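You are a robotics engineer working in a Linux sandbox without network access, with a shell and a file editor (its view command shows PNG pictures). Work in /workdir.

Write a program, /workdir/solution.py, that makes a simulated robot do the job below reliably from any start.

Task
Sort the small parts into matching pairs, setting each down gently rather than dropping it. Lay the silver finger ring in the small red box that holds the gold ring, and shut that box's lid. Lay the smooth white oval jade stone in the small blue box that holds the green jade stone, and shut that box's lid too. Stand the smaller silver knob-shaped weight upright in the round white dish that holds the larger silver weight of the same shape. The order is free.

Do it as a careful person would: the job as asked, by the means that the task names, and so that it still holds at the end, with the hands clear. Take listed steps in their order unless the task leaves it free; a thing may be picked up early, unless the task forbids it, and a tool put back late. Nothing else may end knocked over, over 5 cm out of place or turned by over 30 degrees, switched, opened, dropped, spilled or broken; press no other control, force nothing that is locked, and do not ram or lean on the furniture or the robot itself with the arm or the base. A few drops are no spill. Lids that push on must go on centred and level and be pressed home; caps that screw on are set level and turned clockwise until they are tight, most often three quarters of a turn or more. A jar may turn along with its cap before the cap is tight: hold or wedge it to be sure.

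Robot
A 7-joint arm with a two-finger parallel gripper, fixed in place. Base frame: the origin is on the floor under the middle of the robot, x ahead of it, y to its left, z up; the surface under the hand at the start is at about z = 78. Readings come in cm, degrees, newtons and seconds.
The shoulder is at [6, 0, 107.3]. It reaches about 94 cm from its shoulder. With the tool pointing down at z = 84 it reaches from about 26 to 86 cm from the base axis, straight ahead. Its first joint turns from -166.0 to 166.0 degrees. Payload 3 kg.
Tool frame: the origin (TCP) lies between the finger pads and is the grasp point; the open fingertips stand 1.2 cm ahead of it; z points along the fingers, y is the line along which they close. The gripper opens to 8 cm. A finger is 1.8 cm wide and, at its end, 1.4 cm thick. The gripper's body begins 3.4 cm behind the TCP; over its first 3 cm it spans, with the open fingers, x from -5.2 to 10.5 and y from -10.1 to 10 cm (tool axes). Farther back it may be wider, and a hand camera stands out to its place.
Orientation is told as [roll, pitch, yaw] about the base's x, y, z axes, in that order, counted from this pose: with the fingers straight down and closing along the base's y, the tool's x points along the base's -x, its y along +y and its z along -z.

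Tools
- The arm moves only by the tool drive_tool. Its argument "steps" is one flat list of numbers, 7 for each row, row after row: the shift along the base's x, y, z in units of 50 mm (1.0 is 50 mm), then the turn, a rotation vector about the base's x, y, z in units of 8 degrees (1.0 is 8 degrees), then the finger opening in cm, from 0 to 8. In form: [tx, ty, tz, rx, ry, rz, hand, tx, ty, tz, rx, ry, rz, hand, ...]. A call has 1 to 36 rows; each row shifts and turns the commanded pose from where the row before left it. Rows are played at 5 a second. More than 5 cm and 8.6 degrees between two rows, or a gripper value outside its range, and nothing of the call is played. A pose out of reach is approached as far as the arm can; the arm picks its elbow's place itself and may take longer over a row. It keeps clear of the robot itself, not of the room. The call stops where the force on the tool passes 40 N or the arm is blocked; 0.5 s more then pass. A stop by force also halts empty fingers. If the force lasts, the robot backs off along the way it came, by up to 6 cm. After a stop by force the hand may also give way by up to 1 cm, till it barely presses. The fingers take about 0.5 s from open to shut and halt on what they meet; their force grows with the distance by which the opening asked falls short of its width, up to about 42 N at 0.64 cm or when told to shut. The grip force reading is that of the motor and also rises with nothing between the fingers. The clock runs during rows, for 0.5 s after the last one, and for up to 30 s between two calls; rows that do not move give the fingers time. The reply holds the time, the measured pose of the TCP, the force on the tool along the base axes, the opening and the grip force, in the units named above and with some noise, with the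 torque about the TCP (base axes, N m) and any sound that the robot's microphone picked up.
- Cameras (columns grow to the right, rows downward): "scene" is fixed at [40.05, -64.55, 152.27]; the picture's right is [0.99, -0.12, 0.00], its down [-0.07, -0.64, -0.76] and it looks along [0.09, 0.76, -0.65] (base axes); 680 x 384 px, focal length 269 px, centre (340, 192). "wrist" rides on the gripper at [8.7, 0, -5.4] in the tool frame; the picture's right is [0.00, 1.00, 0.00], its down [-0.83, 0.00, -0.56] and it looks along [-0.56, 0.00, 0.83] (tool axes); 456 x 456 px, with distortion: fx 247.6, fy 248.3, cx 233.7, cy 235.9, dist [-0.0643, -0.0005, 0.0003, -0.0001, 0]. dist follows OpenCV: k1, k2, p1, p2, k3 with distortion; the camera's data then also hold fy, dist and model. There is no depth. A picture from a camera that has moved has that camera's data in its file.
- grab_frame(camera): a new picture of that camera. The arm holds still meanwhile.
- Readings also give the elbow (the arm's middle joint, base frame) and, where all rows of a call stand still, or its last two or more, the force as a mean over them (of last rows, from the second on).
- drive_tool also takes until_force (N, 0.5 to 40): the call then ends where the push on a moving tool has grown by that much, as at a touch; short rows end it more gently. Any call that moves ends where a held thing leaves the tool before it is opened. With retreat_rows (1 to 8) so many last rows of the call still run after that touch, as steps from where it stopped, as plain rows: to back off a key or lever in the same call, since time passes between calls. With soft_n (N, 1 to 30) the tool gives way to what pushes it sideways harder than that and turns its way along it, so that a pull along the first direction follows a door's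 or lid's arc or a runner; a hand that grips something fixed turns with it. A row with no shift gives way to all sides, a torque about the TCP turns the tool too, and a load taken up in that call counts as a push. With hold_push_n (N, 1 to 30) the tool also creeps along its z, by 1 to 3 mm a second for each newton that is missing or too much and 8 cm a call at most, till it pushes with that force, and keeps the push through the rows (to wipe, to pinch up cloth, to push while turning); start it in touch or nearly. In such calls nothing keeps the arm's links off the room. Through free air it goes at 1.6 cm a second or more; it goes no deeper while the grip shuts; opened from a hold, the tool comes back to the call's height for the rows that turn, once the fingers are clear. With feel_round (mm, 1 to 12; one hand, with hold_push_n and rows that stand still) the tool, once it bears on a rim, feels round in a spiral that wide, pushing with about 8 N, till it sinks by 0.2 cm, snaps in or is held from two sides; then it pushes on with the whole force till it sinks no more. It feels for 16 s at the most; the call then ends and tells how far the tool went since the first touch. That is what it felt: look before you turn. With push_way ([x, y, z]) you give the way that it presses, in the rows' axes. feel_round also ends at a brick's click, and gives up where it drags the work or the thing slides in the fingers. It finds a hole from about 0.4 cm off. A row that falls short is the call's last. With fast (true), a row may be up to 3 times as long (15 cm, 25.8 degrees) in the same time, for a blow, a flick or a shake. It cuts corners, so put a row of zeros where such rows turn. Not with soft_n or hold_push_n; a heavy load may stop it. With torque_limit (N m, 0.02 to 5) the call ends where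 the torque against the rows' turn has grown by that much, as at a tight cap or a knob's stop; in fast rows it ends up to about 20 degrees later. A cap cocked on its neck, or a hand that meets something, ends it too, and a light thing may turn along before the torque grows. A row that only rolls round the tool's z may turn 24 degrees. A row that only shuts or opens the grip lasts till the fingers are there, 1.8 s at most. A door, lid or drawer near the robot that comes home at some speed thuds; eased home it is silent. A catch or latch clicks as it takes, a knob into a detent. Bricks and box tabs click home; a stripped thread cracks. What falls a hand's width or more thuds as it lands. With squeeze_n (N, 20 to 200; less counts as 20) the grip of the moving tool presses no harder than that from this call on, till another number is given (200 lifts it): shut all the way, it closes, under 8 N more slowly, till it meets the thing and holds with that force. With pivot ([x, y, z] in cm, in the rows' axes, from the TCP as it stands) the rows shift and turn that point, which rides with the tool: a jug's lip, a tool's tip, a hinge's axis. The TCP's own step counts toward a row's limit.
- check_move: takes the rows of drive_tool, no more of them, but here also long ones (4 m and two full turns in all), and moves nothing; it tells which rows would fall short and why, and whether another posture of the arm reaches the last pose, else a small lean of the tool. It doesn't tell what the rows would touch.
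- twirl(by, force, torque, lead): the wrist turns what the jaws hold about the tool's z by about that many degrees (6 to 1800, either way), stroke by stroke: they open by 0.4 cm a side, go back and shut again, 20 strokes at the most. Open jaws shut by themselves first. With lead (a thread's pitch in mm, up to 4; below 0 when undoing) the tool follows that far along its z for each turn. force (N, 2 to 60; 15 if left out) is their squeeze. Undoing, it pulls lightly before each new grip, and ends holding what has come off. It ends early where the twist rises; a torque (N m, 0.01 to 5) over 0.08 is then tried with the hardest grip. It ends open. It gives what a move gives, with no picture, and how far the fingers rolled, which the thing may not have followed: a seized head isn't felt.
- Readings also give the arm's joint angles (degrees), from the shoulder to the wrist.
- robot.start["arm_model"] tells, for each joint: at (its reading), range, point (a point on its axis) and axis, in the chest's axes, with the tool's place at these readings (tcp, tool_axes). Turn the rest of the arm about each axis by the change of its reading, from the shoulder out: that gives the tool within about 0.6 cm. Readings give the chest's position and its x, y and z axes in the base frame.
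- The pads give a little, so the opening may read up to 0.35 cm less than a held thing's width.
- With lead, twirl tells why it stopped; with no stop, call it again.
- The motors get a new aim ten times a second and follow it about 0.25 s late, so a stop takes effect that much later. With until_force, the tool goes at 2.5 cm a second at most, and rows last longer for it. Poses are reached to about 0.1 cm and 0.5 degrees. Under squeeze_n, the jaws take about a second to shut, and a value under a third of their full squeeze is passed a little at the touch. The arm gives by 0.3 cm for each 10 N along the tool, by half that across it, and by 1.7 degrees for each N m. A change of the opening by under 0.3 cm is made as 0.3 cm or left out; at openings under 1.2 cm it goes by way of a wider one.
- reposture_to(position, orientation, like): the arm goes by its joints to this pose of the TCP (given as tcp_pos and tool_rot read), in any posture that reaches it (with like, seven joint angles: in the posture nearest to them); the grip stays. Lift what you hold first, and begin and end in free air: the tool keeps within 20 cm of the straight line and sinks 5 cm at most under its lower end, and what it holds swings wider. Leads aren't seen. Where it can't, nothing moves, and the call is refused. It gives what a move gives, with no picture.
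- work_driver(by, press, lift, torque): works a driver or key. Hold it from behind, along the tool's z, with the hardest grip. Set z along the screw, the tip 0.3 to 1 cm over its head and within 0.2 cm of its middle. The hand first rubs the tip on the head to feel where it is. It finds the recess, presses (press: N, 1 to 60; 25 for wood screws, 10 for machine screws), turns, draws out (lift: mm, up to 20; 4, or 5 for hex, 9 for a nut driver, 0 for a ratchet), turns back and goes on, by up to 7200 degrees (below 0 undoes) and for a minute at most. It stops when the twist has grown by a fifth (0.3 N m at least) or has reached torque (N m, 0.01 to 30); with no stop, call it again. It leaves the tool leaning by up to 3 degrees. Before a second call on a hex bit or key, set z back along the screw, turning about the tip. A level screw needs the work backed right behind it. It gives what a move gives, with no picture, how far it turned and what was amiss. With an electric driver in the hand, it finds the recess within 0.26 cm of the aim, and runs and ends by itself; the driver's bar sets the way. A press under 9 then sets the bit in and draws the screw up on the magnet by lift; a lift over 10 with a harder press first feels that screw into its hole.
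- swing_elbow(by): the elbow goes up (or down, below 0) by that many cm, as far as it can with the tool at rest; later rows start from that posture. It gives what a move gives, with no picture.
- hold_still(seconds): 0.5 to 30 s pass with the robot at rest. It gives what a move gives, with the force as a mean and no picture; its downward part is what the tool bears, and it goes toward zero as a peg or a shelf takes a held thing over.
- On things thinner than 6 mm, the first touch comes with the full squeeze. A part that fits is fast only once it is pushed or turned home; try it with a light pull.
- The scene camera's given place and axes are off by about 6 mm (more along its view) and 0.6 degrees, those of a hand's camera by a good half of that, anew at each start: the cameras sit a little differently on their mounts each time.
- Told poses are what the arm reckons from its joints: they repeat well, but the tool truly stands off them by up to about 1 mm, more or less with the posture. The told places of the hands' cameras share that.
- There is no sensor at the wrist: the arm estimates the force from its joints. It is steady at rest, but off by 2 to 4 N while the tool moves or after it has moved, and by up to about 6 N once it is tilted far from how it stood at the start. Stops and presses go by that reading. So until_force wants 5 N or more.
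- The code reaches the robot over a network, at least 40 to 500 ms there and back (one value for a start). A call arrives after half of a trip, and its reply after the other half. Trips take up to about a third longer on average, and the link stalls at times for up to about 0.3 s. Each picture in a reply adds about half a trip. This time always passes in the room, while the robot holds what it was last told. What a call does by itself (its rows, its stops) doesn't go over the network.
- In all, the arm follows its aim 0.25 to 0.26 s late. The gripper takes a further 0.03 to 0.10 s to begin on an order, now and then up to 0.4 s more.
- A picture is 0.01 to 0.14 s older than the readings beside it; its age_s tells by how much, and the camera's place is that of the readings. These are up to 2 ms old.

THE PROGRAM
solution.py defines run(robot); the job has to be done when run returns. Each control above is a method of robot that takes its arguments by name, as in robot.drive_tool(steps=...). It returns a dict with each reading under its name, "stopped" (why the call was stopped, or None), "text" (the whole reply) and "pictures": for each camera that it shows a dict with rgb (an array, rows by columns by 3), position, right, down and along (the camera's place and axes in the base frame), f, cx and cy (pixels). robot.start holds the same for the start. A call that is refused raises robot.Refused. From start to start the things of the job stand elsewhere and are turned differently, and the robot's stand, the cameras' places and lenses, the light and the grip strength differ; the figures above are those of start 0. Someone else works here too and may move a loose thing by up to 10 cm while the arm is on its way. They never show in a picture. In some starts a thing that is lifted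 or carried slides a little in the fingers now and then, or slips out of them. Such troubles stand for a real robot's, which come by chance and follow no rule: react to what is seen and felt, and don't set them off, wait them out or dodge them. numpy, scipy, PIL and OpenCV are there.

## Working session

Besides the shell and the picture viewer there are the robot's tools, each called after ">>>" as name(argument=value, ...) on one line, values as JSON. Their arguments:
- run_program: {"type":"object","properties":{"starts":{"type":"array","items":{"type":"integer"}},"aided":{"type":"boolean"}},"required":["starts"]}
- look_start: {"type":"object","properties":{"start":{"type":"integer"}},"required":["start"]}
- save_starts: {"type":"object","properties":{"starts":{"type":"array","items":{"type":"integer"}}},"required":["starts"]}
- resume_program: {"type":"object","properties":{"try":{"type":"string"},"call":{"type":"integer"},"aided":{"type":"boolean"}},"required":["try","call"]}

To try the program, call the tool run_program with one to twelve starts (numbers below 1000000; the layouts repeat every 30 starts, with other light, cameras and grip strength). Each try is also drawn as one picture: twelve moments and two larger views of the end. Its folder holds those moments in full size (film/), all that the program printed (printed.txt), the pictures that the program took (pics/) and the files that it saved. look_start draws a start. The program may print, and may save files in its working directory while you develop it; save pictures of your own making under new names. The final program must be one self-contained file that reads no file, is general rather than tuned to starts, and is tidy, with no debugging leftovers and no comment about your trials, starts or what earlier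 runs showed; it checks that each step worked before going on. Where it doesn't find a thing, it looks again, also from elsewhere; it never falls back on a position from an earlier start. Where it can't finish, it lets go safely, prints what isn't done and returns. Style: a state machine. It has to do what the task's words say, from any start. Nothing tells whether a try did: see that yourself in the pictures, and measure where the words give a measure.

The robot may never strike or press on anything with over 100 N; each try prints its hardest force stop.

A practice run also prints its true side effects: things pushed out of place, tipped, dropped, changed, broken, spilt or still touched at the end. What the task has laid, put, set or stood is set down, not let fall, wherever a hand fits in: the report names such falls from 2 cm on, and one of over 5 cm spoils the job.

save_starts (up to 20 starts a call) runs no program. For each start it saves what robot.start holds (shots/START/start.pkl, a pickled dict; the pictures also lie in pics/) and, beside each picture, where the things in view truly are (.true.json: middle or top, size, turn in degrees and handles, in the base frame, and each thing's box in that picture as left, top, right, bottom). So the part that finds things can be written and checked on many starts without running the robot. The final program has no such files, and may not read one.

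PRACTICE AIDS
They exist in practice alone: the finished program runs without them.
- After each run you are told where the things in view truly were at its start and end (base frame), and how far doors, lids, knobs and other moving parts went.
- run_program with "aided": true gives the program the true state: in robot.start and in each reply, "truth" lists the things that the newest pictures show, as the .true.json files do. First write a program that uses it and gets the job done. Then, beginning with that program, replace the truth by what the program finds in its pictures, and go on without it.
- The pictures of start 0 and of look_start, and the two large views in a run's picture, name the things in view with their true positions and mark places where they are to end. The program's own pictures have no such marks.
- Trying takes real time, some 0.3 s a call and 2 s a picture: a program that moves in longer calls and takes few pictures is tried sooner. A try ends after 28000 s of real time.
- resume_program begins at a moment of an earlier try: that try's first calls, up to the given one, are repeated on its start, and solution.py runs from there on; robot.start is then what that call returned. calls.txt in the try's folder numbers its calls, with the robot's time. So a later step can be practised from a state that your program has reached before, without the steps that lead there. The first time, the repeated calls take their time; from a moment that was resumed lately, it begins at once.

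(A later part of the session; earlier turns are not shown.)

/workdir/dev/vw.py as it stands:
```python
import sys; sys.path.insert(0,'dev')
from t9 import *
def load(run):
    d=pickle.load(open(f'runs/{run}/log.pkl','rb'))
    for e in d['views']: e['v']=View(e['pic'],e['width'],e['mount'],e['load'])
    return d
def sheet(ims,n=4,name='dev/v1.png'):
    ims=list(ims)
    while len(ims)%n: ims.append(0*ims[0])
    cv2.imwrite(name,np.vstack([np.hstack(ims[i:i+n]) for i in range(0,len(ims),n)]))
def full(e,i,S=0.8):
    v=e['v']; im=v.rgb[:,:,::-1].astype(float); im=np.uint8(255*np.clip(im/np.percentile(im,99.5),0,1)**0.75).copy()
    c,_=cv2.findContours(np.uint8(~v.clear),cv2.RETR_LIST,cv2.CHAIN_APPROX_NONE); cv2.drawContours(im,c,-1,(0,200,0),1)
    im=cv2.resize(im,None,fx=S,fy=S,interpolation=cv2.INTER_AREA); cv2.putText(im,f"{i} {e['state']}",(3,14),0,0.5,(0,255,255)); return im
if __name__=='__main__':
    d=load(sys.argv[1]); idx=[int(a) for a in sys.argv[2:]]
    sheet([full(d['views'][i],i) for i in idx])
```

```bash
cd /workdir && cat src/g_*.py
```

```text
# ---------------------------------------------------------------- the job

MAX_SETBACKS = 8      # for each pairing
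MAX_SLIDES = 4
DETOUR = 30           # the cost of setting a part down on the way and taking it anew
PAD_GIVE = 0.3        # the opening reads this much less than a held stone's width
SLIDE_PRESS = 0.3     # the tool is aimed this far below its first touch, which makes a few newtons
NEAR_BASE = 33        # the tool's distance from the shoulder while the bench is not yet known


class Sorter:
    """The state machine. Each state is a method that returns the next state, or None at the end."""

    def __init__(self, robot):
        self.arm, self.scene = Arm(robot), Scene()
        self.surveys = 0
        self.job = None              # the pairing at hand
        self.plan = None             # for taking its part
        self.lean = 0                # of the tool when it took the held part ...
        self.righting = 0            # ... and the change of it that would bring that part upright

    def run(self):
        state = self.survey
        while state:
            try:
                state = state()
            except (Setback, ValueError, LookupError, cv2.error) as setback:
                print(f"{state.__name__}: {setback}")
                state = self.after_setback(state)

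    def after_setback(self, state):
        if state == self.finish:
            return None
        if self.job is None:
            return self.survey if self.surveys < 2 else self.choose if state == self.survey else self.finish
        self.job.setbacks += 1
        return self.recover if self.job.setbacks < MAX_SETBACKS + 3 else self.finish

    # ------------------------------------------------------------ states

    def survey(self):
        """Finds the bench, then looks it over from its edge and from above."""
        arm, scene = self.arm, self.scene
        bearing, views = min(azimuth(arm.pose), POST - 18), []
        self.surveys += 1
        arm.rise(CRUISE + 6)
        arm.move(np.array([*raised(SHOULDER, arm.pose[2]) + NEAR_BASE * heading(bearing), *arm.pose[3:]]))
        for offset in (-35, 0, 35):
            self.swing_to(np.clip(bearing, -65, 65) + offset)
            views.append(arm.look())
        scene.edge = bench_edge(views)
        self.swing_to(azimuth(self.edge_stations(-22)[0]))
        front = self.look_from(self.edge_stations(-22))
        calibrate(views + front, arm.mount)
        if not all([scene.find(holder, front) for holder in scene.holders]):
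            front = self.look_from(self.edge_stations(-66)[::-1])
            for holder in scene.holders:
                scene.find(holder, front)
        scene.note_fixtures(front)
        above = self.look_from_above(23, 0)
        calibrate(views + front + above, arm.mount)
        scene.note_bare_spots(front + above)
        self.take_stock(front + above)
        return self.choose

    def choose(self):
        """Takes up the pairing that is easiest now; shutting a lid often clears the way for another."""
        jobs = [job for job in self.scene.pairings if not job.done and job.setbacks < MAX_SETBACKS]
        if not jobs:
            return self.finish
        self.job = min(jobs, key=lambda job: (not job.inside, self.difficulty(job) + 4 * job.setbacks))
        if self.job.holder.pose is None or (self.job.part.pose is None and not self.job.inside):
            return self.seek
        return self.shut if self.job.inside else self.reach

    def seek(self):
        """Searches widely round the place where the part was lost, or else the bench from other places each time."""
        job, planner = self.job, self.planner()
        if job.lost_at is None:
            views = self.look_from_above(*((16, 35), (28, -35), (10, 0))[job.setbacks % 3])
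        else:
            spots, job.lost_at = job.lost_at[:3] + 13 * heading(np.arange(0, 360, 45)), None
            views = [self.look_at(spot, []) for spot in spots if planner.vantage(spot, []).cost < 20]
        self.take_stock(views)
        for thing in (job.holder, job.part):
            if thing.pose is None:
                raise Setback(f"the {thing.name} is not to be seen")
        return self.choose

    def reach(self):
        self.plan = self.approach(self.job.part, lambda: self.plan_pick(self.job))
        return self.pick if self.plan.slide_to is None else self.slide

    def slide(self):
        """Presses lightly on the part and slides it to where the fingers fit round it."""
        arm, part, plan = self.arm, self.job.part, self.plan
        self.job.slides += 1
        arm.move(raised(plan.pose, plan.pose[2] + 1.5), pace=1.0)
        if not arm.feel(raised(plan.pose, plan.pose[2] - 0.8), pace=0.15) or arm.pose[2] > plan.pose[2] + 0.5:
            raise Setback(f"the fingertips did not land on the {part.name}")
        height = arm.pose[2] - SLIDE_PRESS
        arm.move(raised(plan.pose, height), raised(plan.slide_to, height), pace=0.4)
        arm.rise(CRUISE)
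        arm.grip(8)
        part.pose = part.pose + (plan.slide_to - plan.pose)[:4]
        return self.reach

    def pick(self):
        arm, job, part, plan = self.arm, self.job, self.job.part, self.plan
        if not self.straddle(part, plan.pose):
            job.misses.append(plan.pose)
            raise Setback(f"the fingers met something beside the {part.name}")
        arm.grip(0)
        if not part.shape.slimmest < arm.width < plan.width + 0.2:
            arm.grip(plan.opening)
            job.misses.append(plan.pose)
            raise Setback(f"the jaws did not close on the {part.name} alone")
        job.inside, job.fell, job.lost_at = False, False, None
        self.lean, self.righting = round(plan.pose[4]), righting(part, plan.pose)
        arm.load, part.pose = held_points(part, arm.pose, arm.width), None
        arm.rise(CRUISE)
        self.check_load()
        return self.place

    def place(self):
        arm, job = self.arm, self.job
        if job.part.shape.tilt or self.plan_place(job, arm.load, self.lean).pose is None:
            return self.park
        plan = self.approach(job.holder, lambda: self.plan_place(job, arm.load, self.lean))
        touched = arm.feel(plan.pose - [0, 0, 0 if job.has_lid else 0.7, 0, 0], pace=0.25)
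        self.check_load()
        if touched and arm.pose[2] > plan.pose[2] + 1.0:
            raise Setback(f"the {job.part.name} met something above the {job.holder.name}")
        self.let_go()
        return self.verify

    def verify(self):
        """Looks into the holder for the part, and round it if it is not there; one that fell in is laid anew."""
        job, used = self.job, []
        for _ in range(3):
            view = self.look_at(job.holder.pose, used)
            if self.locate(job.holder, view) and self.holds_part(view):
                job.inside = not job.part.shape.tilt
                anew = job.inside and job.fell and self.plan_pick(job).cost < DETOUR
                return self.reach if anew else self.choose
        if job.lost_at is None:
            job.lost_at = job.holder.pose
        raise Setback(f"the {job.part.name} is not in the {job.holder.name}")

    def shut(self):
        """Pushes the lid over from behind and presses it until the catch clicks."""
        arm, box = self.arm, self.job.holder
        self.job.part.pose = self.job.mate.pose = None
        plan = self.approach(box, lambda: self.planner().lid_push(box))
        path, clicks = lid_path(box, plan.pose), arm.clicks
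        if arm.feel(path[0], pace=0.5):
            raise Setback(f"the fingers met something behind the {box.name}")
        arm.feel(*path[1:], force=10, pace=0.5)
        for force in (14, 22, 30):
            if arm.clicks == clicks and spacing(arm.pose, path[-1]) < 1:
                arm.feel(raised(path[-1], path[-1][2] - 2), force=force, pace=0.1)
        latched = arm.clicks > clicks
        arm.rise(CRUISE)
        arm.grip(8)
        self.locate(box, self.look_at(box.pose, []), box.shapes)
        if box.shape.tilt > 0 or not latched:
            raise Setback(f"the lid of the {box.name} is not home")
        self.job.shut = True
        return self.choose

    def recover(self):
        """Gets clear after a setback and works out what has become of the part."""
        arm, job, part = self.arm, self.job, self.job.part
        slipped = arm.load is not None and arm.width < part.shape.slimmest
        place = arm.pose if slipped else part.pose
        if slipped:
            arm.load, job.fell = None, place[2] > TABLE + 5
        arm.rise(CRUISE)
        if arm.load is not None:
            return self.place if job.setbacks % 2 and job.holder.pose is not None else self.park
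        if job.inside or place is None or self.look_around(part, place, 3):
            return self.choose
        job.lost_at = place
        return self.choose if job.holder.pose is None or spacing(place, job.holder.pose) > NEAR else self.verify

    def park(self):
        """Sets the held part down where it is easy to take anew; a fallen weight is stood up on the way."""
        arm, part = self.arm, self.job.part
        plan = self.plan_park(arm.load, self.lean, self.righting)
        self.hover(part, plan)
        if arm.feel(raised(plan.pose, plan.pose[2] + 2), force=8, pace=0.5):
            self.scene.bare = self.scene.bare[spacing(self.scene.bare, plan.pose) > 5]
            raise Setback("the hand met something above the bench")
        arm.feel(raised(plan.pose, plan.pose[2] - 0.7), pace=0.25)
        self.let_go()
        self.job.setbacks += 1
        self.look_around(part, plan.pose)
        return self.choose

    def finish(self):
        for job in self.scene.pairings:
            if not job.inside:
                print(f"Not done: the {job.part.name} is not in the {job.holder.name}.")
            if job.has_lid and not job.shut:
                print(f"Not done: the {job.holder.name} is not shut.")
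        if self.arm.load is not None:
            self.arm.feel(raised(self.arm.pose, TABLE))
            self.let_go()
        self.arm.rise(CRUISE + 4)

    # ------------------------------------------------------------ looking

    def station(self, along, depth, yaw, lean):
        edge = self.scene.edge
        return tool_pose(placed([along, depth, 21], edge), edge[3] + 90 + yaw, lean)

    def swing_to(self, bearing):
        """Goes round the robot's own base, where the room is sure to be free."""
        for yaw in span(azimuth(self.arm.pose), bearing, 36)[1:]:
            self.arm.reposture(tool_pose(raised(SHOULDER, TABLE + 34) + NEAR_BASE * heading(yaw), yaw, 5))

    def edge_stations(self, first):
        """A row of places over the bench's front edge, where nothing stands."""
        depth = max(0, NEAR_BASE - spacing(self.scene.edge, SHOULDER))
        stations = [self.station(along, depth, 0, 10) for along in np.arange(first, 70.0)]
        return [pose for pose in stations if abs(azimuth(pose)) < POST and posture(pose)[0][0] < 66][::11]

    def look_from(self, stations):
        views = []
        for pose in stations:
            with contextlib.suppress(Setback):
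                self.arm.reposture(pose)
                views.append(self.arm.look())
        return views

    def look_from_above(self, depth, yaw):
        """Pictures from a row of places over the stretch of bench that the holders stand on."""
        known = [self.scene.on_bench(holder.pose)[0] for holder in self.scene.holders if holder.pose is not None]
        if not known:
            raise Setback("neither the boxes nor the dish are to be seen")
        self.arm.grip(8)
        views, planner = [], self.planner()
        for index, along in enumerate(span(max(known) + 4, min(known), 11)):
            options = [self.station(along, depth - back, yaw + 25 * (-1) ** index, -15) for back in (0, 5, 10, 15)]
            options = [pose for pose in options if planner.hand_cost(pose[None])[0] < 2]
            if options:
                self.travel(options[0])
                views.append(self.arm.look())
        return views

    def take_stock(self, views):
        """Searches the pictures for whatever is still missing, and takes a close look at each likely part."""
        scene = self.scene

        def shows_mate(job):
            showing = [] if job.holder.pose is None else nearest_views(job.holder.shape, views, job.holder.pose)
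            return any(scene.find_inside(job.mate, job.holder, view) for view in showing)

        for job in scene.pairings:
            if (job.holder.pose is None or not (job.inside or shows_mate(job))) and scene.find(job.holder, views):
                shows_mate(job)
        for part in [job.part for job in scene.pairings if not job.inside and job.part.pose is None]:
            tried = []
            for merit, pose, _ in scene.sightings(part, views, part.looks()):
                if merit < 0.35 or len(tried) == 4 or part.pose is not None:
                    break
                if all(spacing(pose, other) > 5 for other in tried) and self.planner().vantage(pose, []).cost < 20:
                    tried.append(pose)
                    with contextlib.suppress(Setback):
                        self.look_around(part, pose, 3 if merit > 0.8 else 2)

    def look_at(self, point, used):
        plan = self.planner().vantage(point[:3], used)
        if plan.pose is None:
            raise Setback("there is no place to look from")
        if self.arm.load is None:
            self.arm.rise(CRUISE)
            self.arm.grip(8)
        self.travel(plan.pose)
        view = self.arm.look()
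        used.append(view.origin)
        return view

    def look_around(self, thing, point, most=4):
        """Searches for the thing near the point, from two or more sides; True if it is found."""
        thing.pose, used = None, []
        views = [self.look_at(point, used)]
        while thing.pose is None and len(views) < most:
            views.append(self.look_at(point, used))
            any_way = thing in self.scene.parts or len(views) == most
            self.scene.find(thing, views, point, thing.looks() if any_way else None)
        return thing.pose is not None

    def find_mate(self, view):
        """Finds the holder's first occupant, from other sides too if the picture does not show it."""
        job, used = self.job, [view.origin]
        while not self.scene.find_inside(job.mate, job.holder, view) and len(used) < 3:
            view = self.look_at(job.holder.pose, used)

    def holds_part(self, view):
        """Whether the picture shows the part in its holder; the two weights look alike, so both must show."""
        job, scene = self.job, self.scene
        paired = scene.find_inside(job.mate, job.holder, view)
        if job.has_lid:
            return scene.find_inside(job.part, job.holder, view)
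        return paired and scene.find_inside(job.part, job.holder, view.without([job.mate]))

    def locate(self, thing, view, shapes=None):
        """Updates the thing's pose; False if the arm had to go and look for it."""
        if self.scene.refit(thing, [view], shapes):
            return True
        if not self.look_around(thing, thing.pose):
            raise Setback(f"the {thing.name} is gone")
        return False

    # ------------------------------------------------------------ planning and moving

    def planner(self):
        return Planner(self.scene, self.arm.pose)

    def difficulty(self, job):
        if job.inside or job.holder.pose is None or job.part.pose is None:
            return 0 if job.inside else 1000
        return min(self.plan_pick(job).cost, 500) + (0 if job.has_lid else 12)

    def plan_pick(self, job):
        """The best first step in taking the part: a grasp, or a slide that makes a much better one possible."""
        part, here, direct = job.part, job.part.pose, self.plan_grasp(job)
        if job.slides >= MAX_SLIDES or direct.cost <= part.shape.slide_cost:
            return direct
        planner = self.planner()
        there = planner.roomier(part)
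        slide, part.pose = planner.slide(part, there), there
        slide.cost += part.shape.slide_cost + self.plan_grasp(job).cost
        part.pose = here
        return min(direct, slide)

    def plan_grasp(self, job):
        """The grasp that is best together with the set-down that follows from it."""
        planner, part, best, easiest = self.planner(), job.part, Plan(np.inf, None), np.inf
        for grasp in sorted(planner.grasp(part, lean, grip, job.misses) for lean in LEANS for grip in part.shape.grips):
            if grasp.pose is not None and (part.shape.tilt or easiest > DETOUR or grasp.cost + easiest - 1 < best.cost):
                load, lean = held_points(part, grasp.pose), round(grasp.pose[4])
                after = np.inf if part.shape.tilt else self.plan_place(job, load, lean, planner).cost
                if after == np.inf:
                    after = self.plan_park(load, lean, righting(part, grasp.pose), planner).cost
                easiest = min(easiest, after)
                best = min(best, replace(grasp, cost=grasp.cost + after))
        return best

    def plan_park(self, load, lean, to_upright, planner=None):
        """A weight that is let go of up to 20 degrees short of upright settles on its foot."""
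        planner, plans = planner or self.planner(), []
        for share, cost in ((0, DETOUR), (7 / 9, 2), (5 / 6, 0))[:3 if to_upright else 1]:
            plans.append(planner.park(load, round(lean + share * to_upright), self.scene.bare))
            plans[-1].cost += cost
        return min(plans)

    def plan_place(self, job, load, lean, planner=None):
        """A flat part may be let go of a little tilted; the weight keeps the lean it was taken with."""
        planner = planner or self.planner()
        plans = []
        for other in {lean, 5 * round(lean / 10), 5} if job.has_lid else {lean, lean + int(np.sign(lean)) * 5}:
            plans.append(planner.release(job.holder, load, other, level=not job.has_lid))
            plans[-1].cost += 0.1 * abs(other - lean)
        return min(plans)

    def travel(self, goal):
        if self.arm.pose[2] < CRUISE - 0.5:
            self.arm.rise(CRUISE)
        self.arm.cruise(*self.planner().route(goal, None if self.arm.load is None else self.job.holder))

    def hover(self, thing, plan):
        if plan.pose is None:
            raise Setback(f"there is no room for the hand at the {thing.name}")
        self.travel(raised(plan.pose, CRUISE))

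    def approach(self, thing, make_plan):
        """Brings the tool to just above the planned pose, making sure on the way that the thing has not moved."""
        arm, doubted = self.arm, None
        for _ in range(6):
            self.hover(thing, make_plan())
            view = arm.look()
            if not self.locate(thing, view):
                continue
            if arm.load is not None:
                self.find_mate(view)
            elif thing is self.job.part:
                self.scene.note_surroundings(thing, view)
            plan = make_plan()
            self.hover(thing, plan)
            if arm.load is None:
                arm.grip(plan.opening)
            if arm.feel(raised(plan.pose, min(plan.pose[2] + CLOSE_LOOK, CRUISE)), force=8, pace=0.5):
                raise Setback(f"the hand met something above the {thing.name}")
            found_again = doubted is not None and spacing(doubted, thing.pose) < 0.4
            if found_again or self.scene.still_there(thing, arm.look()):
                return plan
            doubted = thing.pose
        raise Setback(f"the {thing.name} does not hold still")

    def straddle(self, part, goal):
        """Lowers the open fingers round the part; False if something is in their way."""
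        arm = self.arm
        if part.shape.grips[0][1] > 0:
            return not (arm.feel(goal) and arm.feel(goal))          # the joints' friction can pass for a touch
        arm.move(raised(goal, goal[2] + 1.8), pace=1.0)
        arm.feel(raised(goal, goal[2] - 0.8), pace=0.15)        # a flat part: feel for the ground beside it
        ground = arm.pose[2] - tip_depth(goal[4])
        if ground > max(part.pose[2], TABLE + FLOOR) + 0.2:
            return False
        part.pose[2] = min(ground, TABLE + FLOOR)
        arm.move(raised(goal, arm.pose[2] + TIP_GAP))
        return True

    def check_load(self):
        if self.arm.width < self.job.part.shape.slimmest:
            raise Setback(f"the {self.job.part.name} has slipped out")

    def let_go(self):
        self.arm.grip(self.arm.width + 0.7)
        self.arm.load = None
        self.arm.rise(CRUISE)


def held_points(part, tool, opening=0.0):
    """The part's points in the tool frame; an oval stone turns toward the jaws' line as far as their opening tells."""
    options = [(placed(part.shape.surface, part.pose - [0, 0, 0, turned]) - tool[:3]) @ tool_axes(*tool[3:])
               for turned in span(0, settling(part, tool), 4)]
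    points = min(options, key=lambda points: abs(np.ptp(points[:, 1]) - PAD_GIVE - opening))
    return points - [0, (points[:, 1].min() + points[:, 1].max()) / 2, 0]


def run(robot):
    Sorter(robot).run()
```

```bash
cd /workdir && cat src/e_*.py
```

```text
# ---------------------------------------------------------------- the scene

NEAR = 16       # a thing that has been moved is searched for this far around


def bench_edge(views):
    """The bench's front edge as a pose: its point nearest to the shoulder, x along it and y into the bench."""
    distances, along = np.arange(15, 65, 0.5), np.arange(-45, 46, 3.0)
    line = lattice(along, distances, [0]).reshape(len(along), -1, 3)
    foot, best = np.array([*SHOULDER[:2], TABLE]), (-np.inf, None)
    shades = [np.where(view.clear, np.log(view.smooth.mean(2) + 0.05), np.nan) for view in views]
    for yaw in np.arange(-180, 180):
        points = placed(line, [*foot, yaw])
        shade = np.vstack([sample(layer, view.project(points)) for view, layer in zip(views, shades)])
        rises = np.nansum(np.tanh(shade[:, 2:] - shade[:, :-2]), axis=0)
        if rises.max() > best[0]:
            best = rises.max(), np.array([*foot + distances[rises.argmax() + 1] * heading(yaw + 90), yaw])
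    return best[1]


def stereo_points(views):
    """Points in space from a row of equally turned pictures, each checked against both its neighbours."""
    matcher = cv2.StereoSGBM_create(0, 192, 5, P1=200, P2=1600, disp12MaxDiff=1, uniquenessRatio=10,
                                    speckleWindowSize=60, speckleRange=2, mode=cv2.STEREO_SGBM_MODE_HH)
    focal, (rows, columns) = views[0].focal[0], views[0].clear.shape
    right = views[-1].origin - views[0].origin
    right *= np.sign(right @ views[0].axes[:, 0]) / np.linalg.norm(right)
    down = np.cross(views[0].axes[:, 2], right)
    v, u = np.indices((rows, columns))[..., None]
    rays = ((u - columns / 2) * right + (v - rows / 2) * down) / focal + np.cross(right, down)
    pixels = [view.project(view.origin + rays) for view in views]
    greys = [np.clip(200 * np.sqrt(np.nan_to_num(sample(view.smooth, uv)).mean(2)), 0, 255).astype(np.uint8)
             for view, uv in zip(views, pixels)]

    def nearness(i, j):
        base = (views[j].origin - views[i].origin) @ right
        flip = 1 if base > 0 else -1
        pair = [np.pad(greys[k][:, ::flip], ((0, 0), (192, 0))) for k in (i, j)]
        return matcher.compute(*pair)[:, 192:][:, ::flip] / 16 / abs(base)

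    points = [np.empty((0, 3))]
    for i in range(1, len(views) - 1):
        a, b = nearness(i, i - 1), nearness(i, i + 1)
        textured = cv2.blur(np.abs(cv2.Sobel(greys[i], cv2.CV_32F, 1, 0)), (3, 3)) > 20
        good = (a > 2) & (np.abs(a - b) < 0.2) & textured & np.isfinite(sample(views[i].paint("any"), pixels[i]))
        points.append(views[i].origin + rays[good] * (2 * focal / (a + b)[good])[:, None])
    return np.vstack(points)


def black_points(views, edge):
    """Points of the large bodies on the bench that are black from everywhere, and so too dark for stereo."""
    size = 161, 40, 19
    points = placed(lattice(*map(np.arange, size)) + [-80, 0, 4], edge).reshape(size[0], -1, 3)
    black = np.array([sample(view.paint("black"), view.project(points)) for view in views])
    bodies, _ = label((((black > 0.5).sum(0) >= 2) & ~(black < 0.5).any(0)).reshape(size))
    solid = np.isin(bodies, [body for body in np.unique(bodies[..., 0]) if body and (bodies == body).sum() > 150])
    core = cv2.erode(solid.any(2).astype(np.uint8), disk(4)) > 0
    solid[core] = True
    return points.reshape(*size, 3)[solid]


@dataclass(eq=False)
class Pairing:
    """One part of the job: `part` goes into `holder`, beside its `mate`."""
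    part: Thing
    holder: Thing
    mate: Thing
    has_lid: bool = True
    inside: bool = False
    shut: bool = False
    setbacks: int = 0
    slides: int = 0
    fell: bool = False                              # the part has slipped out from some height
    lost_at: np.ndarray = None                      # where it went missing, until that place has been searched
    misses: list = field(default_factory=list)      # tool poses at which the fingers met something

    @property
    def done(self):
        return self.inside and (self.shut or not self.has_lid)


class Scene:
    """What is known of the bench."""

    def __init__(self):
        def box(name, paint):
            return Thing(name, [box_shape(paint, angle) for angle in (LID_OPEN, 0, 80, 55, 25)])

        self.pairings = [
            Pairing(Thing("white jade", [jade_shape((3.2, 1.9, 1.1), "white", 0.02)]),
                    box("blue box", "blue"), Thing("green jade", [jade_shape((3.0, 2.2, 1.0), "green", 0.15)])),
            Pairing(Thing("silver ring", [ring_shape("silver", "sapphire")]),
                    box("red box", "red"), Thing("gold ring", [ring_shape("gold", "green")])),
            Pairing(Thing("small weight", [weight_shape(1.0), fallen_weight_shape()]),
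                    Thing("white dish", [dish_shape()]), Thing("large weight", [weight_shape(1.24)]), has_lid=False)]
        self.holders = [pairing.holder for pairing in self.pairings]
        self.parts = [pairing.part for pairing in self.pairings]
        self.tray = Thing("tray", [tray_shape()])
        self.things = self.holders + self.parts + [pairing.mate for pairing in self.pairings] + [self.tray]
        self.edge = None
        self.fixtures = np.empty((0, 3))
        self.shadows = np.empty((0, 3))      # space beside black bodies that may or may not be taken
        self.litter = np.empty((0, 3))       # small things round the part that was last looked at
        self.bare = np.empty((0, 3))         # spots where a part could be set down
        self.untouched = []                  # pictures from before anything was taken up

    def on_bench(self, points):
        """Points in the frame of the bench's edge."""
        return (np.asarray(points)[..., :3] - self.edge[:3]) @ turn("z", self.edge[3])

    def points(self, without=()):
        things = [thing for thing in self.things if thing.pose is not None and thing not in without]
        return np.vstack([self.fixtures] + [thing.points() for thing in things])

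    def drop_risk(self, points, holder):
        """How bad it would be to lose a part above each of the points, on its way to the holder."""
        wrong = [other.pose for other in self.holders if other is not holder and other.pose is not None]
        return ramp(self.on_bench(points)[:, 1], 14, 2) + sum(2 * ramp(spacing(points, pose), 10, 5) for pose in wrong)

    def note_fixtures(self, views):
        """Keeps everything tall that is not one of the holders."""
        def tall(points):
            near = (self.on_bench(points)[:, 1] > 0) & (spacing(points, SHOULDER) < 110)
            return points[near & (points[:, 2] > TABLE + 2)]

        self.shadows = tall(black_points(views, self.edge))
        self.fixtures = np.vstack([tall(stereo_points(views)), self.shadows[self.shadows[:, 2] > TABLE + 17]])
        self.fixtures[self.fixtures[:, 2] > TABLE + 17, 2] = TABLE + 50     # their tops were out of sight
        for holder in self.holders:
            if holder.pose is not None:
                self._single_out(holder)

    def _single_out(self, thing):
        """Drops the points that belong to the thing from the fixtures."""
        tree, margin = cKDTree(thing.points()), 1.2 if thing in self.parts else 2.5
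        self.fixtures, self.shadows = (points[tree.query(points, distance_upper_bound=margin)[0] > margin]
                                       for points in (self.fixtures, self.shadows))

    def note_surroundings(self, part, view):
        """Keeps the tray round a stone, and whatever is coloured or dark next to the part."""
        if part.shape.smooth:
            shape = self.tray.shapes[0]
            fits = [tray_fit(shape, view, part.pose, self.edge[3] + off) for off in span(-6, 6, 1)]
            self._accept(self.tray, [(score / shape.least, pose, shape) for score, pose in fits])
        view = view.without([part, *self.holders])
        spots = block((-8, 8), (-8, 8), (0.5, 0.5)).reshape(161, 161, 3) + part.pose[:3]
        patches = (sample(view.paint("litter"), view.project(spots)) > 0.5).astype(np.uint8)
        self.litter = spots[cv2.morphologyEx(patches, cv2.MORPH_OPEN, disk(3)) > 0] + 0.7 * UP

    def note_bare_spots(self, views):
        """Keeps the pictures, and the places that look blank in most of those that show them."""
        self.untouched = views
        spots = placed(lattice(span(-60, 60, 3), span(9, 33, 3), [0]), self.edge)
        patches = spots[:, None] + block((-3, 3), (-3, 3), (0, 0), 0.3)
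        contrast = np.array([np.ptp(sample(view.paint("shade"), view.project(patches)), axis=1) for view in views])
        self.bare = spots[(contrast < 0.3).sum(0) > (contrast > 0.3).sum(0)]

    def ground(self, point):
        """Height of what a part at the point lies on."""
        tray = self.tray.pose
        on_tray = tray is not None and (np.abs((point[:3] - tray[:3]) @ turn("z", tray[3]))[:2] < TRAY_HALF).all()
        return TABLE + FLOOR * on_tray

    def _may_lie(self, thing, spots):
        fine = (self.on_bench(spots)[:, 1] > -1) & (spacing(spots, SHOULDER) < 93)
        for other in self.holders + self.parts:
            if other is not thing and other.pose is not None:
                fine &= spacing(spots, other.pose) > other.shape.radius
        return fine

    def sightings(self, thing, views, shapes, near=None):
        """Where the thing seems to be, anywhere or close to a point: (merit, pose, shape), the best first."""
        def allowed(spots):
            return self._may_lie(thing, spots) & (True if near is None else spacing(spots, near) < NEAR)

        def is_new(score, pose, shape):
            before = nearest_views(shape, self.untouched, pose)
            return score > shape.least and (not before or fit(shape, before, pose, 0.4, 0)[0] < 0.3 * score)

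        def ground(spot):
            return TABLE + FLOOR / 2 if shapes[0].smooth else self.ground(spot)     # a stone may be on or off its tray

        finds = [(score / shape.least, pose, shape) for shape in shapes
                 for score, pose in search(shape, views, ground, allowed)
                 if allowed(pose[None])[0] and (not (thing in self.parts and shape.tilt) or is_new(score, pose, shape))]
        return sorted(finds, key=lambda find: -find[0])

    def _accept(self, thing, finds):
        merit, pose, shape = max(finds, key=lambda find: find[0], default=(0, None, None))
        if merit >= 1:
            thing.pose, thing.shape = pose, shape
        return merit >= 1

    def find(self, thing, views, near=None, shapes=None):
        """Searches the pictures for the thing, as it last looked unless `shapes` are given."""
        if not self._accept(thing, self.sightings(thing, views, shapes or [thing.shape or thing.shapes[0]], near)):
            return False
        if thing in self.parts:
            views = nearest_views(thing.shape, views, thing.pose) or views
            self.note_surroundings(thing, views[0])
            thing.pose[2] = self.ground(thing.pose)
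            self.refit(thing, views)
        self._single_out(thing)
        return True

    def refit(self, thing, views, shapes=None):
        """Fits the thing anew about where it was; less proof is asked for where it has stayed in place."""
        fits = [(*fit(shape, views, thing.pose, 1.2, 30), shape) for shape in shapes or [thing.shape]]
        return self._accept(thing, [(score / shape.least * (1.5 if spacing(pose, thing.pose) < 0.4 else 1), pose, shape)
                                    for score, pose, shape in fits])

    def still_there(self, thing, view):
        score, pose = fit(thing.shape, [view], thing.pose, 1.0, 0)
        return score > 0.6 * thing.shape.least and spacing(pose, thing.pose) < 0.75

    def find_inside(self, thing, holder, view):
        """Searches the holder's floor for the thing."""
        finds = []
        for shape in thing.shapes:
            tint = 0 if thing in self.parts else shape.tint
            shape = replace(shape, ground=holder.shape.paint or "any", tint=tint, least=0.17)
            score, pose = fit(shape, [view], holder.pose + [0, 0, FLOOR, 0], 2.3)
            finds.append((score / shape.least, pose, shape))
        return self._accept(thing, finds)
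```

```bash
cd /workdir && cat dev/st.py dev/ed.py dev/build.sh dev/sh.sh; ls dev; cat dev/hook.py | head -120
```

```text
"""rebuilds a Sorter from a log at a view: st.state(run, i)"""
import sys; sys.path.insert(0,'dev')
from vw import *
NAMES = {'red box': 'red', 'blue box': 'blue', 'white dish': 'dish', 'silver ring': 'ring', 'small weight': 'weight','white jade': 'jade', 'green jade': 'green', 'gold ring': 'gold', 'large weight': 'big', 'tray': 'tray'}
def state(d,i):
    e=d['views'][i]; S=Sorter.__new__(Sorter); S.scene=Scene(); S.job=None
    class A: pass
    S.arm=A(); S.arm.load=None; S.arm.pose=e['pose']
    for t in S.scene.things:
        p=e['truth'].get(NAMES[t.name]); t.pose=None if p is None else p.copy(); t.shape=t.shapes[0]
        if p is not None and t in S.scene.parts and p[2]<78.2: t.pose[2]=78
    S.scene.fixtures=d['fixtures'].astype(float); S.scene.edge=d['edge']; S.scene.bare=d['bare']
    return S
def show(p): return 'None' if p.pose is None else f"{p.cost:5.1f} {np.round(p.pose,1)} o{p.opening} tw{posture(p.pose)[1][0]+45:5.0f} r{posture(p.pose)[0][0]:.1f}"
def sub(p,a,b):
    p='/workdir/src/'+[f for f in __import__('os').listdir('/workdir/src') if f.startswith(p+'_')][0]
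    s=open(p).read(); assert s.count(a)==1,(p,s.count(a),a); open(p,'w').write(s.replace(a,b))
def block_(p,start,end,new):
    p='/workdir/src/'+[f for f in __import__('os').listdir('/workdir/src') if f.startswith(p+'_')][0]
    s=open(p).read(); assert s.count(start)==1,(p,start); i=s.index(start); j=s.index(end,i) if end else len(s); open(p,'w').write(s[:i]+new+s[j:])
#!/bin/bash
# build.sh [hook]: concatenates src into solution.py; with "hook" the logging wrapper is appended
cd /workdir; cat src/[a-z]_*.py > solution.py
[ "$1" = hook ] && cat dev/hook.py >> solution.py
[ -n "$2" ] && cat "$2" >> solution.py
python -c "import ast;ast.parse(open('solution.py').read())"
#!/bin/bash
# sh.sh RUN PATTERN NLINES [occurrence]
awk -v a="$2" -v n="$3" -v o="${4:-1}" '$0~a{c++} c>=o{print; if(++k>=n) exit}' /workdir/runs/$1/log.txt | grep -v ' look ' | sed 's/, /,/g; s/  */ /g; s/ q3.*q7 [-0-9.]*//; s/: the force on the tool changed by as muc.*//; s/ tilt 0//;s/next - //' | cut -c1-${W:-140}
build.sh
cam.py
collect.py
drop30.py
ed.py
ev.sh
ev2.sh
hook.py
jdata.pkl
lg.sh
lib0.py
lib1.py
mem.py
mkj.py
mkw.py
mod.py
mont.py
mount009_1.npy
mount009_14.npy
mount009_17.npy
mount1.npy
p_a.txt
p_b.txt
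plan30.py
prof.py
sc0.png
sc1.png
sc2.png
sc3.png
sc4.png
sh.sh
sheet.py
showlog.py
slide30.py
sol_038.py
src_038
st.py
sum.py
t1.py
t10.py
t11.py
t12.py
t13.py
t14.py
t15.py
t16.py
t17.py
t18.py
t19.py
t2.py
t20.py
t21.py
t22.py
t23.py
t24.py
t25.py
t26.py
t27.py
t28.py
t29.py
t3.py
t30.py
t31.py
t32.py
t33.py
t34.py
t35.py
t36.py
t37.py
t4.py
t40.py
t41.py
t42.py
t43.py
t44.py
t45.py
t46.py
t47.py
t48.py
t49.py
t5.py
t50.py
t51.py
t52.py
t53.py
t6.py
t7.py
t8.py
t9.py
tab.py
tab2.py
tab3.py
v1.png
v2.png
vw.py
wd.py
wdata.pkl
x1.py
x2.py
x3.py
x4.py
x5.py
x6.py
x7.py
zoomrun.py


# ---- development hook: logging only
import pickle as _pickle, time as _time, traceback as _tb
_L = dict(views=[], lines=[], truth={}, state='', finds=[], extra=[])
_NAMES = {'red box': 'red', 'blue box': 'blue', 'white dish': 'dish', 'silver ring': 'ring', 'small weight': 'weight',
          'white jade': 'jade', 'green jade': 'green', 'gold ring': 'gold', 'large weight': 'big', 'tray': 'tray'}


_KEYS = 't,tcp_pos,tool_rot,contact_force,moment,gripper_width,gripper_force,joint angles,elbow,chest position,chest axes'.split(',')


def _r(x, n=2):
    return np.round(np.array(x, float), n).tolist()


def _say(*a):
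    _L['lines'].append(' '.join(str(x) for x in a))


def _truth(reply):
    T, o = reply.get('truth') or [], _L['truth']
    rings = []
    for t in T:
        n = t['name']
        if 'centre' not in t:
            continue
        c = np.array(t['centre'], float); y = t.get('yaw', 0); f = t.get('foot_top_z', [0])[0]
        if n == 'ring':
            rings.append(np.array([*(c + 0.25 * heading(y + 90))[:2], f, y]))
        if n == 'jade stone':
            o['jade' if t['size'][0] > 3.1 else 'green'] = np.array([*c[:2], f, y])
        if n == 'test weight':
            o['weight' if max(t['size']) < 3.5 else 'big'] = np.array([*c[:2], f, 0])
        if n == 'sorting tray':
            o['tray'] = np.array([*c[:2], f, y])
        if n == 'desiccant dish':
            o['dish'] = np.array([*c[:2], f, 0])
        if n == 'stone box':
            for col in ('red', 'blue'):
                if any(l['name'] == col + ' box lid' and spacing(l['pivot'], c) < 3.9 for l in T):
                    o[col] = np.array([*c[:2], f, y])
    for p in rings:
        gold = 'red' in o and spacing(p, placed([-1.15, 0.05, 0], o['red'])) < 0.9 and p[2] < 78.6
        o['gold' if gold or ('red' not in o and p[2] > 78.3) else 'ring'] = p


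def _install():
    call, look, accept, init = Arm._call, Arm.look, Scene._accept, Sorter.__init__

    def _call(self, control, **kw):
        call(self, control, **kw)
        r = self.reading
        _truth(r)
        _L['n'] = _L.get('n', 0) + 1
        _say(f"   #{_L['n']} t{r['t']:.0f}", getattr(control, '__name__', '?')[:5], len(kw.get('steps', [])) // 7, kw.get('until_force', ''), _r(r['tcp_pos']), _r(r['tool_rot'], 1),
             'F', _r(r['contact_force'], 1), 'w', r['gripper_width'], r['gripper_force'], 'q3', r['joint angles'][2], 'q7', r['joint angles'][6],
             (r['stopped'] or '')[:60], [l for l in r['text'].split('\n') if l.split(':')[0] not in _KEYS and not l.startswith(('joints allow', 'mean force', 'stopped in', 'stops so far', 'out of reach, approached as far as the arm can: row 1'))] or '')

    def _look(self):
        r = self.robot.grab_frame(camera='wrist')
        _truth(r)
        _L['n'] = _L.get('n', 0) + 1
        p = r['pictures']['wrist']
        _L['views'].append(dict(state=_L['state'], pic=p, width=self.width, load=self.load, truth=dict(_L['truth']), raw=r.get('truth'), pose=self.pose.copy(), mount=self.mount))
        _say(f"   #{_L['n']} look", len(_L['views']) - 1)
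        for t in r.get('truth') or []:
            if 'centre' in t and t['name'] in ('ring', 'test weight', 'jade stone'):
                c = (np.array(t['centre']) - self.pose[:3]) @ self.axes
                if self.load is not None and np.linalg.norm(c) < 3:
                    _say('  inhand', _r(c - (self.load.max(0) + self.load.min(0)) / 2), 'tilt', t.get('tilt'))
                elif t['name'] == 'test weight' and t.get('tilt', 0) > 10:
                    _say('  lying', t['centre'], t.get('yaw'), t.get('tilt'))
        return View(p, self.width, self.mount, self.load)

    def _accept(self, thing, finds):
        ok = accept(self, thing, finds)
        tp = _L['truth'].get(_NAMES[thing.name])
        top = sorted(finds, key=lambda f: -f[0])
        others = [f for f in top[1:] if spacing(f[1], top[0][1]) > 1.5 or f[2].tilt != top[0][2].tilt]
        err = ''
        if top and tp is not None:
            e = top[0][1] - tp
            e[3] = (e[3] + top[0][2].period / 2) % top[0][2].period - top[0][2].period / 2 if top[0][2].period else 0
            err = _r(e)
        _say('  find', thing.name, 'OK' if ok else 'NO', *([round(float(top[0][0] * top[0][2].least), 2), 'tilt', top[0][2].tilt, _r(top[0][1])] if top else []),
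             'next', round(float(others[0][0] * others[0][2].least), 2) if others else '-', 'err', err)
        return ok

    def _init(self, robot):
        _truth(robot.start)
        init(self, robot)
        _L['sorter'] = self

    Arm._call, Arm.look, Scene._accept, Sorter.__init__ = _call, _look, _accept, _init

    def wrap(name):
        f = getattr(Sorter, name)

        @functools.wraps(f)
        def g(self):
            _L['state'] = name
            _say('==', name, self.job.part.name if self.job else '', 'cpu', round(_time.process_time() - _L['t0']))
            try:
                return f(self)
            except Setback as e:
                _say('!! SETBACK', name, e)
                raise
            except Exception:
                _say('!! SETBACK EXCEPTION', _tb.format_exc())
                raise
        setattr(Sorter, name, g)

    for name in [n for n in 'survey choose seek reach slide pick place verify shut recover park finish review'.split() if hasattr(Sorter, n)]:
        wrap(name)

    still = Scene.still_there

    def _still(self, thing, view):
        ok = still(self, thing, view)
```

```bash
cd /workdir && cut -c1-210 runs/045_start2165/log.txt | grep -v "^ *look" | tail -130 | head -90
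```

```text
  find silver ring OK 0.33 tilt 0 [15.62, 46.43, 78.0, 137.81] next 0.12 err [0.09, 0.01, 0.0, 0.81]
  find silver ring OK 0.49 tilt 0 [15.62, 46.42, 78.0, 138.75] next - err [0.09, 0.01, 0.0, 1.75]
== choose silver ring cpu 177
== reach silver ring cpu 179
  plan 24.54 [15.77, 46.42, 79.55, 432.75, 25.0] 4.0
   #202 t516 call 11  [14.88, 47.35, 92.92] [0.0, -6.0, -150.4] F [0.5, 0.0, 1.1] w 8.0 0.1 q3 84.9 q7 -103.8  
   #203 t518 call 0  [14.86, 47.37, 92.93] [-0.1, -6.0, -150.6] F [0.8, -0.2, 0.0] w 8.0 0.1 q3 76.6 q7 -122.2  
   #204 t521 call 11  [15.19, 47.1, 92.96] [0.1, -12.3, -75.7] F [-0.5, 0.2, 0.2] w 8.0 0.0 q3 78.2 q7 -178.1  
   #205 t524 call 11  [15.47, 46.78, 92.92] [0.2, -17.5, -17.1] F [-0.9, 1.2, -0.8] w 8.0 0.1 q3 99.2 q7 -208.9  
   #206 t524 call 12  [15.43, 46.77, 92.91] [0.1, -17.6, -17.1] F [-1.0, 1.3, -0.7] w 8.0 0.3 q3 99.2 q7 -208.9  
   #207 look 50
  lying [68.3, 55.7, 78.9] 6.0 90
  find silver ring OK 0.74 tilt 0 [15.69, 46.41, 78.0, 140.62] next - err [0.16, -0.0, 0.0, 3.62]
  plan 23.45 [15.7, 46.45, 79.55, 434.62, 25.0] 4.0
   #208 t528 call 6  [15.43, 46.77, 92.91] [0.1, -17.6, -17.1] F [-1.0, 1.3, -0.7] w 8.0 0.0 q3 99.2 q7 -208.9  
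   #209 t530 call 2  [15.43, 46.77, 92.91] [0.1, -17.6, -17.1] F [-0.9, 1.3, -0.7] w 4.0 0.1 q3 99.2 q7 -208.9  
   #210 t531 call 17 8 [15.43, 46.77, 92.91] [0.1, -17.6, -17.1] F [-0.9, 1.3, -0.8] w 4.0 0.0 q3 99.2 q7 -208.9  
!! SETBACK reach the hand met something above the silver ring
== recover silver ring cpu 183
   #211 t532 call 1  [15.41, 46.77, 92.99] [0.1, -17.6, -17.1] F [-0.8, 1.1, -0.5] w 4.0 0.0 q3 99.6 q7 -208.9  
   #212 t534 call 1  [15.4, 46.77, 93.0] [0.1, -17.6, -17.1] F [-0.8, 1.0, -0.4] w 4.0 0.0 q3 99.6 q7 -208.9  
   #213 t535 call 2  [15.4, 46.77, 93.0] [0.1, -17.6, -17.1] F [-0.8, 1.1, -0.4] w 8.0 0.1 q3 99.6 q7 -208.9  
   #214 t538 call 11  [15.76, 40.69, 93.04] [0.0, -0.2, -90.3] F [-1.5, 0.5, -0.2] w 8.0 0.0 q3 98.9 q7 -142.2  
   #215 look 51
  lying [68.3, 55.7, 78.9] 6.0 90
   #216 t542 call 10  [15.2, 44.15, 93.05] [0.0, 0.1, -157.7] F [-1.8, 0.7, 0.1] w 8.0 0.0 q3 96.6 q7 -75.2  
   #217 t543 call 0  [15.17, 44.14, 93.05] [-0.1, 0.1, -157.5] F [-2.1, -0.5, 0.0] w 8.0 0.1 q3 93.6 q7 -86.7  
   #218 t546 call 10  [14.6, 47.53, 93.02] [-0.1, 0.0, 135.0] F [-1.0, -0.1, -0.6] w 8.0 0.1 q3 85.4 q7 -29.1  
   #219 t547 call 0  [14.54, 47.51, 92.99] [-0.1, 0.0, 135.2] F [-0.2, 0.7, -1.1] w 8.0 0.1 q3 80.2 q7 -43.7  
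   #220 look 52
  lying [68.3, 55.7, 78.9] 6.0 90
  find silver ring OK 0.39 tilt 0 [15.61, 46.41, 78.0, 137.81] next 0.02 err [0.08, -0.01, 0.0, 0.81]
  find silver ring OK 0.58 tilt 0 [15.61, 46.41, 78.0, 137.81] next - err [0.08, -0.01, 0.0, 0.81]
== choose silver ring cpu 185
== reach silver ring cpu 187
  plan 24.24 [15.63, 46.45, 79.55, 431.81, 25.0] 4.0
   #221 t556 call 11  [14.76, 47.2, 92.98] [-0.4, -6.2, -150.5] F [-0.1, 0.0, -0.1] w 8.0 0.1 q3 85.0 q7 -105.5  
   #222 t558 call 0  [14.73, 47.18, 93.0] [-0.4, -6.3, -150.7] F [-1.4, 0.1, -0.5] w 8.0 0.1 q3 68.4 q7 -129.2  
   #223 t561 call 11  [15.16, 46.9, 92.99] [-0.3, -12.6, -76.3] F [-0.9, 0.8, -0.7] w 8.0 0.2 q3 71.5 q7 -184.7  
   #224 t564 call 11  [15.42, 46.7, 92.96] [0.0, -17.3, -17.2] F [0.3, -1.2, 0.0] w 8.0 0.0 q3 101.5 q7 -208.9  
   #225 t565 call 12  [15.51, 46.68, 92.86] [0.0, -17.4, -17.2] F [0.0, -0.2, -0.2] w 8.0 0.1 q3 101.3 q7 -209.0  
   #226 look 53
  lying [68.3, 55.7, 78.9] 6.0 90
  find silver ring OK 0.75 tilt 0 [15.64, 46.43, 78.0, 139.69] next - err [0.11, 0.01, 0.0, 2.69]
  plan 23.44 [15.65, 46.46, 79.55, 433.69, 25.0] 4.0
   #227 t568 call 6  [15.54, 46.68, 92.86] [0.0, -17.4, -17.7] F [-0.3, -0.6, -0.2] w 8.0 0.0 q3 101.0 q7 -208.5  
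   #228 t571 call 2  [15.57, 46.65, 92.86] [0.0, -17.3, -17.7] F [-0.5, -0.3, 0.1] w 4.03 0.1 q3 101.0 q7 -208.6  
   #229 t572 call 17 8 [15.58, 46.65, 92.86] [0.0, -17.3, -17.7] F [-0.6, -0.3, 0.1] w 4.03 0.0 q3 101.0 q7 -208.6  
!! SETBACK reach the hand met something above the silver ring
== recover silver ring cpu 191
   #230 t573 call 1  [15.57, 46.64, 92.96] [-0.1, -17.4, -17.7] F [0.2, 0.9, 0.0] w 4.03 0.0 q3 100.6 q7 -208.6  
   #231 t574 call 1  [15.58, 46.65, 92.93] [-0.1, -17.4, -17.7] F [0.6, 1.2, 0.0] w 4.03 0.0 q3 100.0 q7 -208.5  
   #232 t575 call 2  [15.58, 46.64, 92.94] [-0.1, -17.4, -17.7] F [0.4, 1.0, 0.2] w 8.0 0.1 q3 100.0 q7 -208.5  
   #233 t578 call 11  [15.64, 40.77, 92.96] [0.1, 0.0, -89.8] F [-1.3, 0.4, 0.7] w 8.0 0.0 q3 98.6 q7 -142.9  
   #234 look 54
  lying [68.3, 55.7, 78.9] 6.0 90
   #235 t580 call 1  [15.64, 40.77, 92.95] [0.1, -0.1, -89.6] F [-1.4, 0.4, 0.7] w 8.0 0.1 q3 98.6 q7 -143.1  
   #236 t582 call 10  [15.07, 44.24, 92.99] [0.0, 0.0, -157.6] F [-0.2, 0.6, 0.7] w 8.0 0.1 q3 96.1 q7 -75.7  
   #237 t584 call 0  [15.02, 44.25, 93.0] [0.0, 0.0, -157.3] F [-1.5, 0.9, 0.9] w 8.0 0.0 q3 93.4 q7 -88.5  
   #238 t587 call 10  [14.48, 47.59, 92.98] [0.1, 0.0, 135.1] F [-0.4, 0.5, 1.4] w 8.0 0.1 q3 84.3 q7 -31.9  
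   #239 t588 call 0  [14.43, 47.59, 92.97] [0.2, -0.1, 135.3] F [-0.7, 0.2, 1.8] w 8.0 0.0 q3 80.9 q7 -41.6  
   #240 look 55
  lying [68.3, 55.7, 78.9] 6.0 90
  find silver ring OK 0.4 tilt 0 [15.64, 46.4, 78.0, 138.75] next 0.03 err [0.11, -0.02, 0.0, 1.75]
  find silver ring OK 0.59 tilt 0 [15.64, 46.4, 78.0, 138.75] next - err [0.11, -0.02, 0.0, 1.75]
== choose silver ring cpu 194
== reach silver ring cpu 196
  plan 23.64 [15.65, 46.44, 79.55, 432.75, 25.0] 4.0
   #241 t598 call 11  [14.82, 47.28, 92.96] [-0.1, -6.4, -150.0] F [-2.3, 1.4, 0.6] w 8.0 0.0 q3 85.1 q7 -104.5  
   #242 t600 call 0  [14.8, 47.26, 92.97] [-0.1, -6.4, -150.2] F [-0.9, 0.6, 0.0] w 8.0 0.0 q3 27.3 q7 -135.1  
   #243 t603 call 11  [15.03, 46.93, 93.0] [-0.3, -12.4, -75.9] F [0.7, 0.3, -0.3] w 8.0 0.0 q3 31.6 q7 -196.5  
   #244 t606 call 11  [15.39, 46.75, 92.96] [0.0, -17.6, -17.4] F [0.3, 3.1, -0.7] w 8.0 0.1 q3 99.5 q7 -208.5  
   #245 t607 call 12  [15.29, 46.76, 92.99] [0.1, -17.5, -17.1] F [0.7, 2.4, -0.4] w 8.0 0.0 q3 99.5 q7 -208.7  
   #246 look 56
  lying [68.3, 55.7, 78.9] 6.0 90
  find silver ring OK 0.75 tilt 0 [15.65, 46.46, 78.0, 139.69] next - err [0.12, 0.04, 0.0, 2.69]
  plan 23.44 [15.66, 46.49, 79.55, 433.69, 25.0] 4.0
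   #247 t611 call 6  [15.3, 46.76, 92.99] [0.1, -17.5, -17.1] F [0.6, 2.4, -0.4] w 8.0 0.1 q3 99.5 q7 -208.7  
   #248 t613 call 2  [15.3, 46.76, 92.99] [0.1, -17.5, -17.1] F [0.7, 2.4, -0.4] w 3.98 0.0 q3 99.5 q7 -208.7  
   #249 t614 call 17 8 [15.3, 46.76, 92.99] [0.1, -17.5, -17.1] F [0.6, 2.4, -0.4] w 3.98 0.1 q3 99.5 q7 -208.7  
!! SETBACK reach the hand met something above the silver ring
== recover silver ring cpu 200
   #250 t615 call 1  [15.3, 46.77, 93.0] [0.1, -17.5, -17.1] F [0.6, 1.9, -0.4] w 3.98 0.0 q3 99.7 q7 -208.7  
   #251 t617 call 2  [15.3, 46.77, 92.99] [0.1, -17.5, -17.1] F [0.7, 1.9, -0.4] w 7.98 0.0 q3 99.7 q7 -208.7  
   #252 t620 call 11  [15.61, 40.75, 93.01] [0.0, -0.2, -90.2] F [0.7, 0.7, -0.3] w 7.98 0.1 q3 98.9 q7 -142.1  
   #253 look 57
  lying [68.3, 55.7, 78.9] 6.0 90
   #254 t624 call 10  [15.03, 44.21, 92.96] [0.0, -0.1, -157.8] F [1.4, 0.2, 0.9] w 7.98 0.1 q3 96.5 q7 -74.8  
   #255 t625 call 0  [15.0, 44.2, 92.97] [-0.1, 0.0, -157.6] F [0.3, -0.1, 0.0] w 7.98 0.1 q3 93.3 q7 -86.2  
   #256 t628 call 10  [14.46, 47.56, 92.94] [-0.2, -0.1, 134.9] F [-0.7, 1.0, -1.7] w 7.98 0.1 q3 85.3 q7 -28.3  
```

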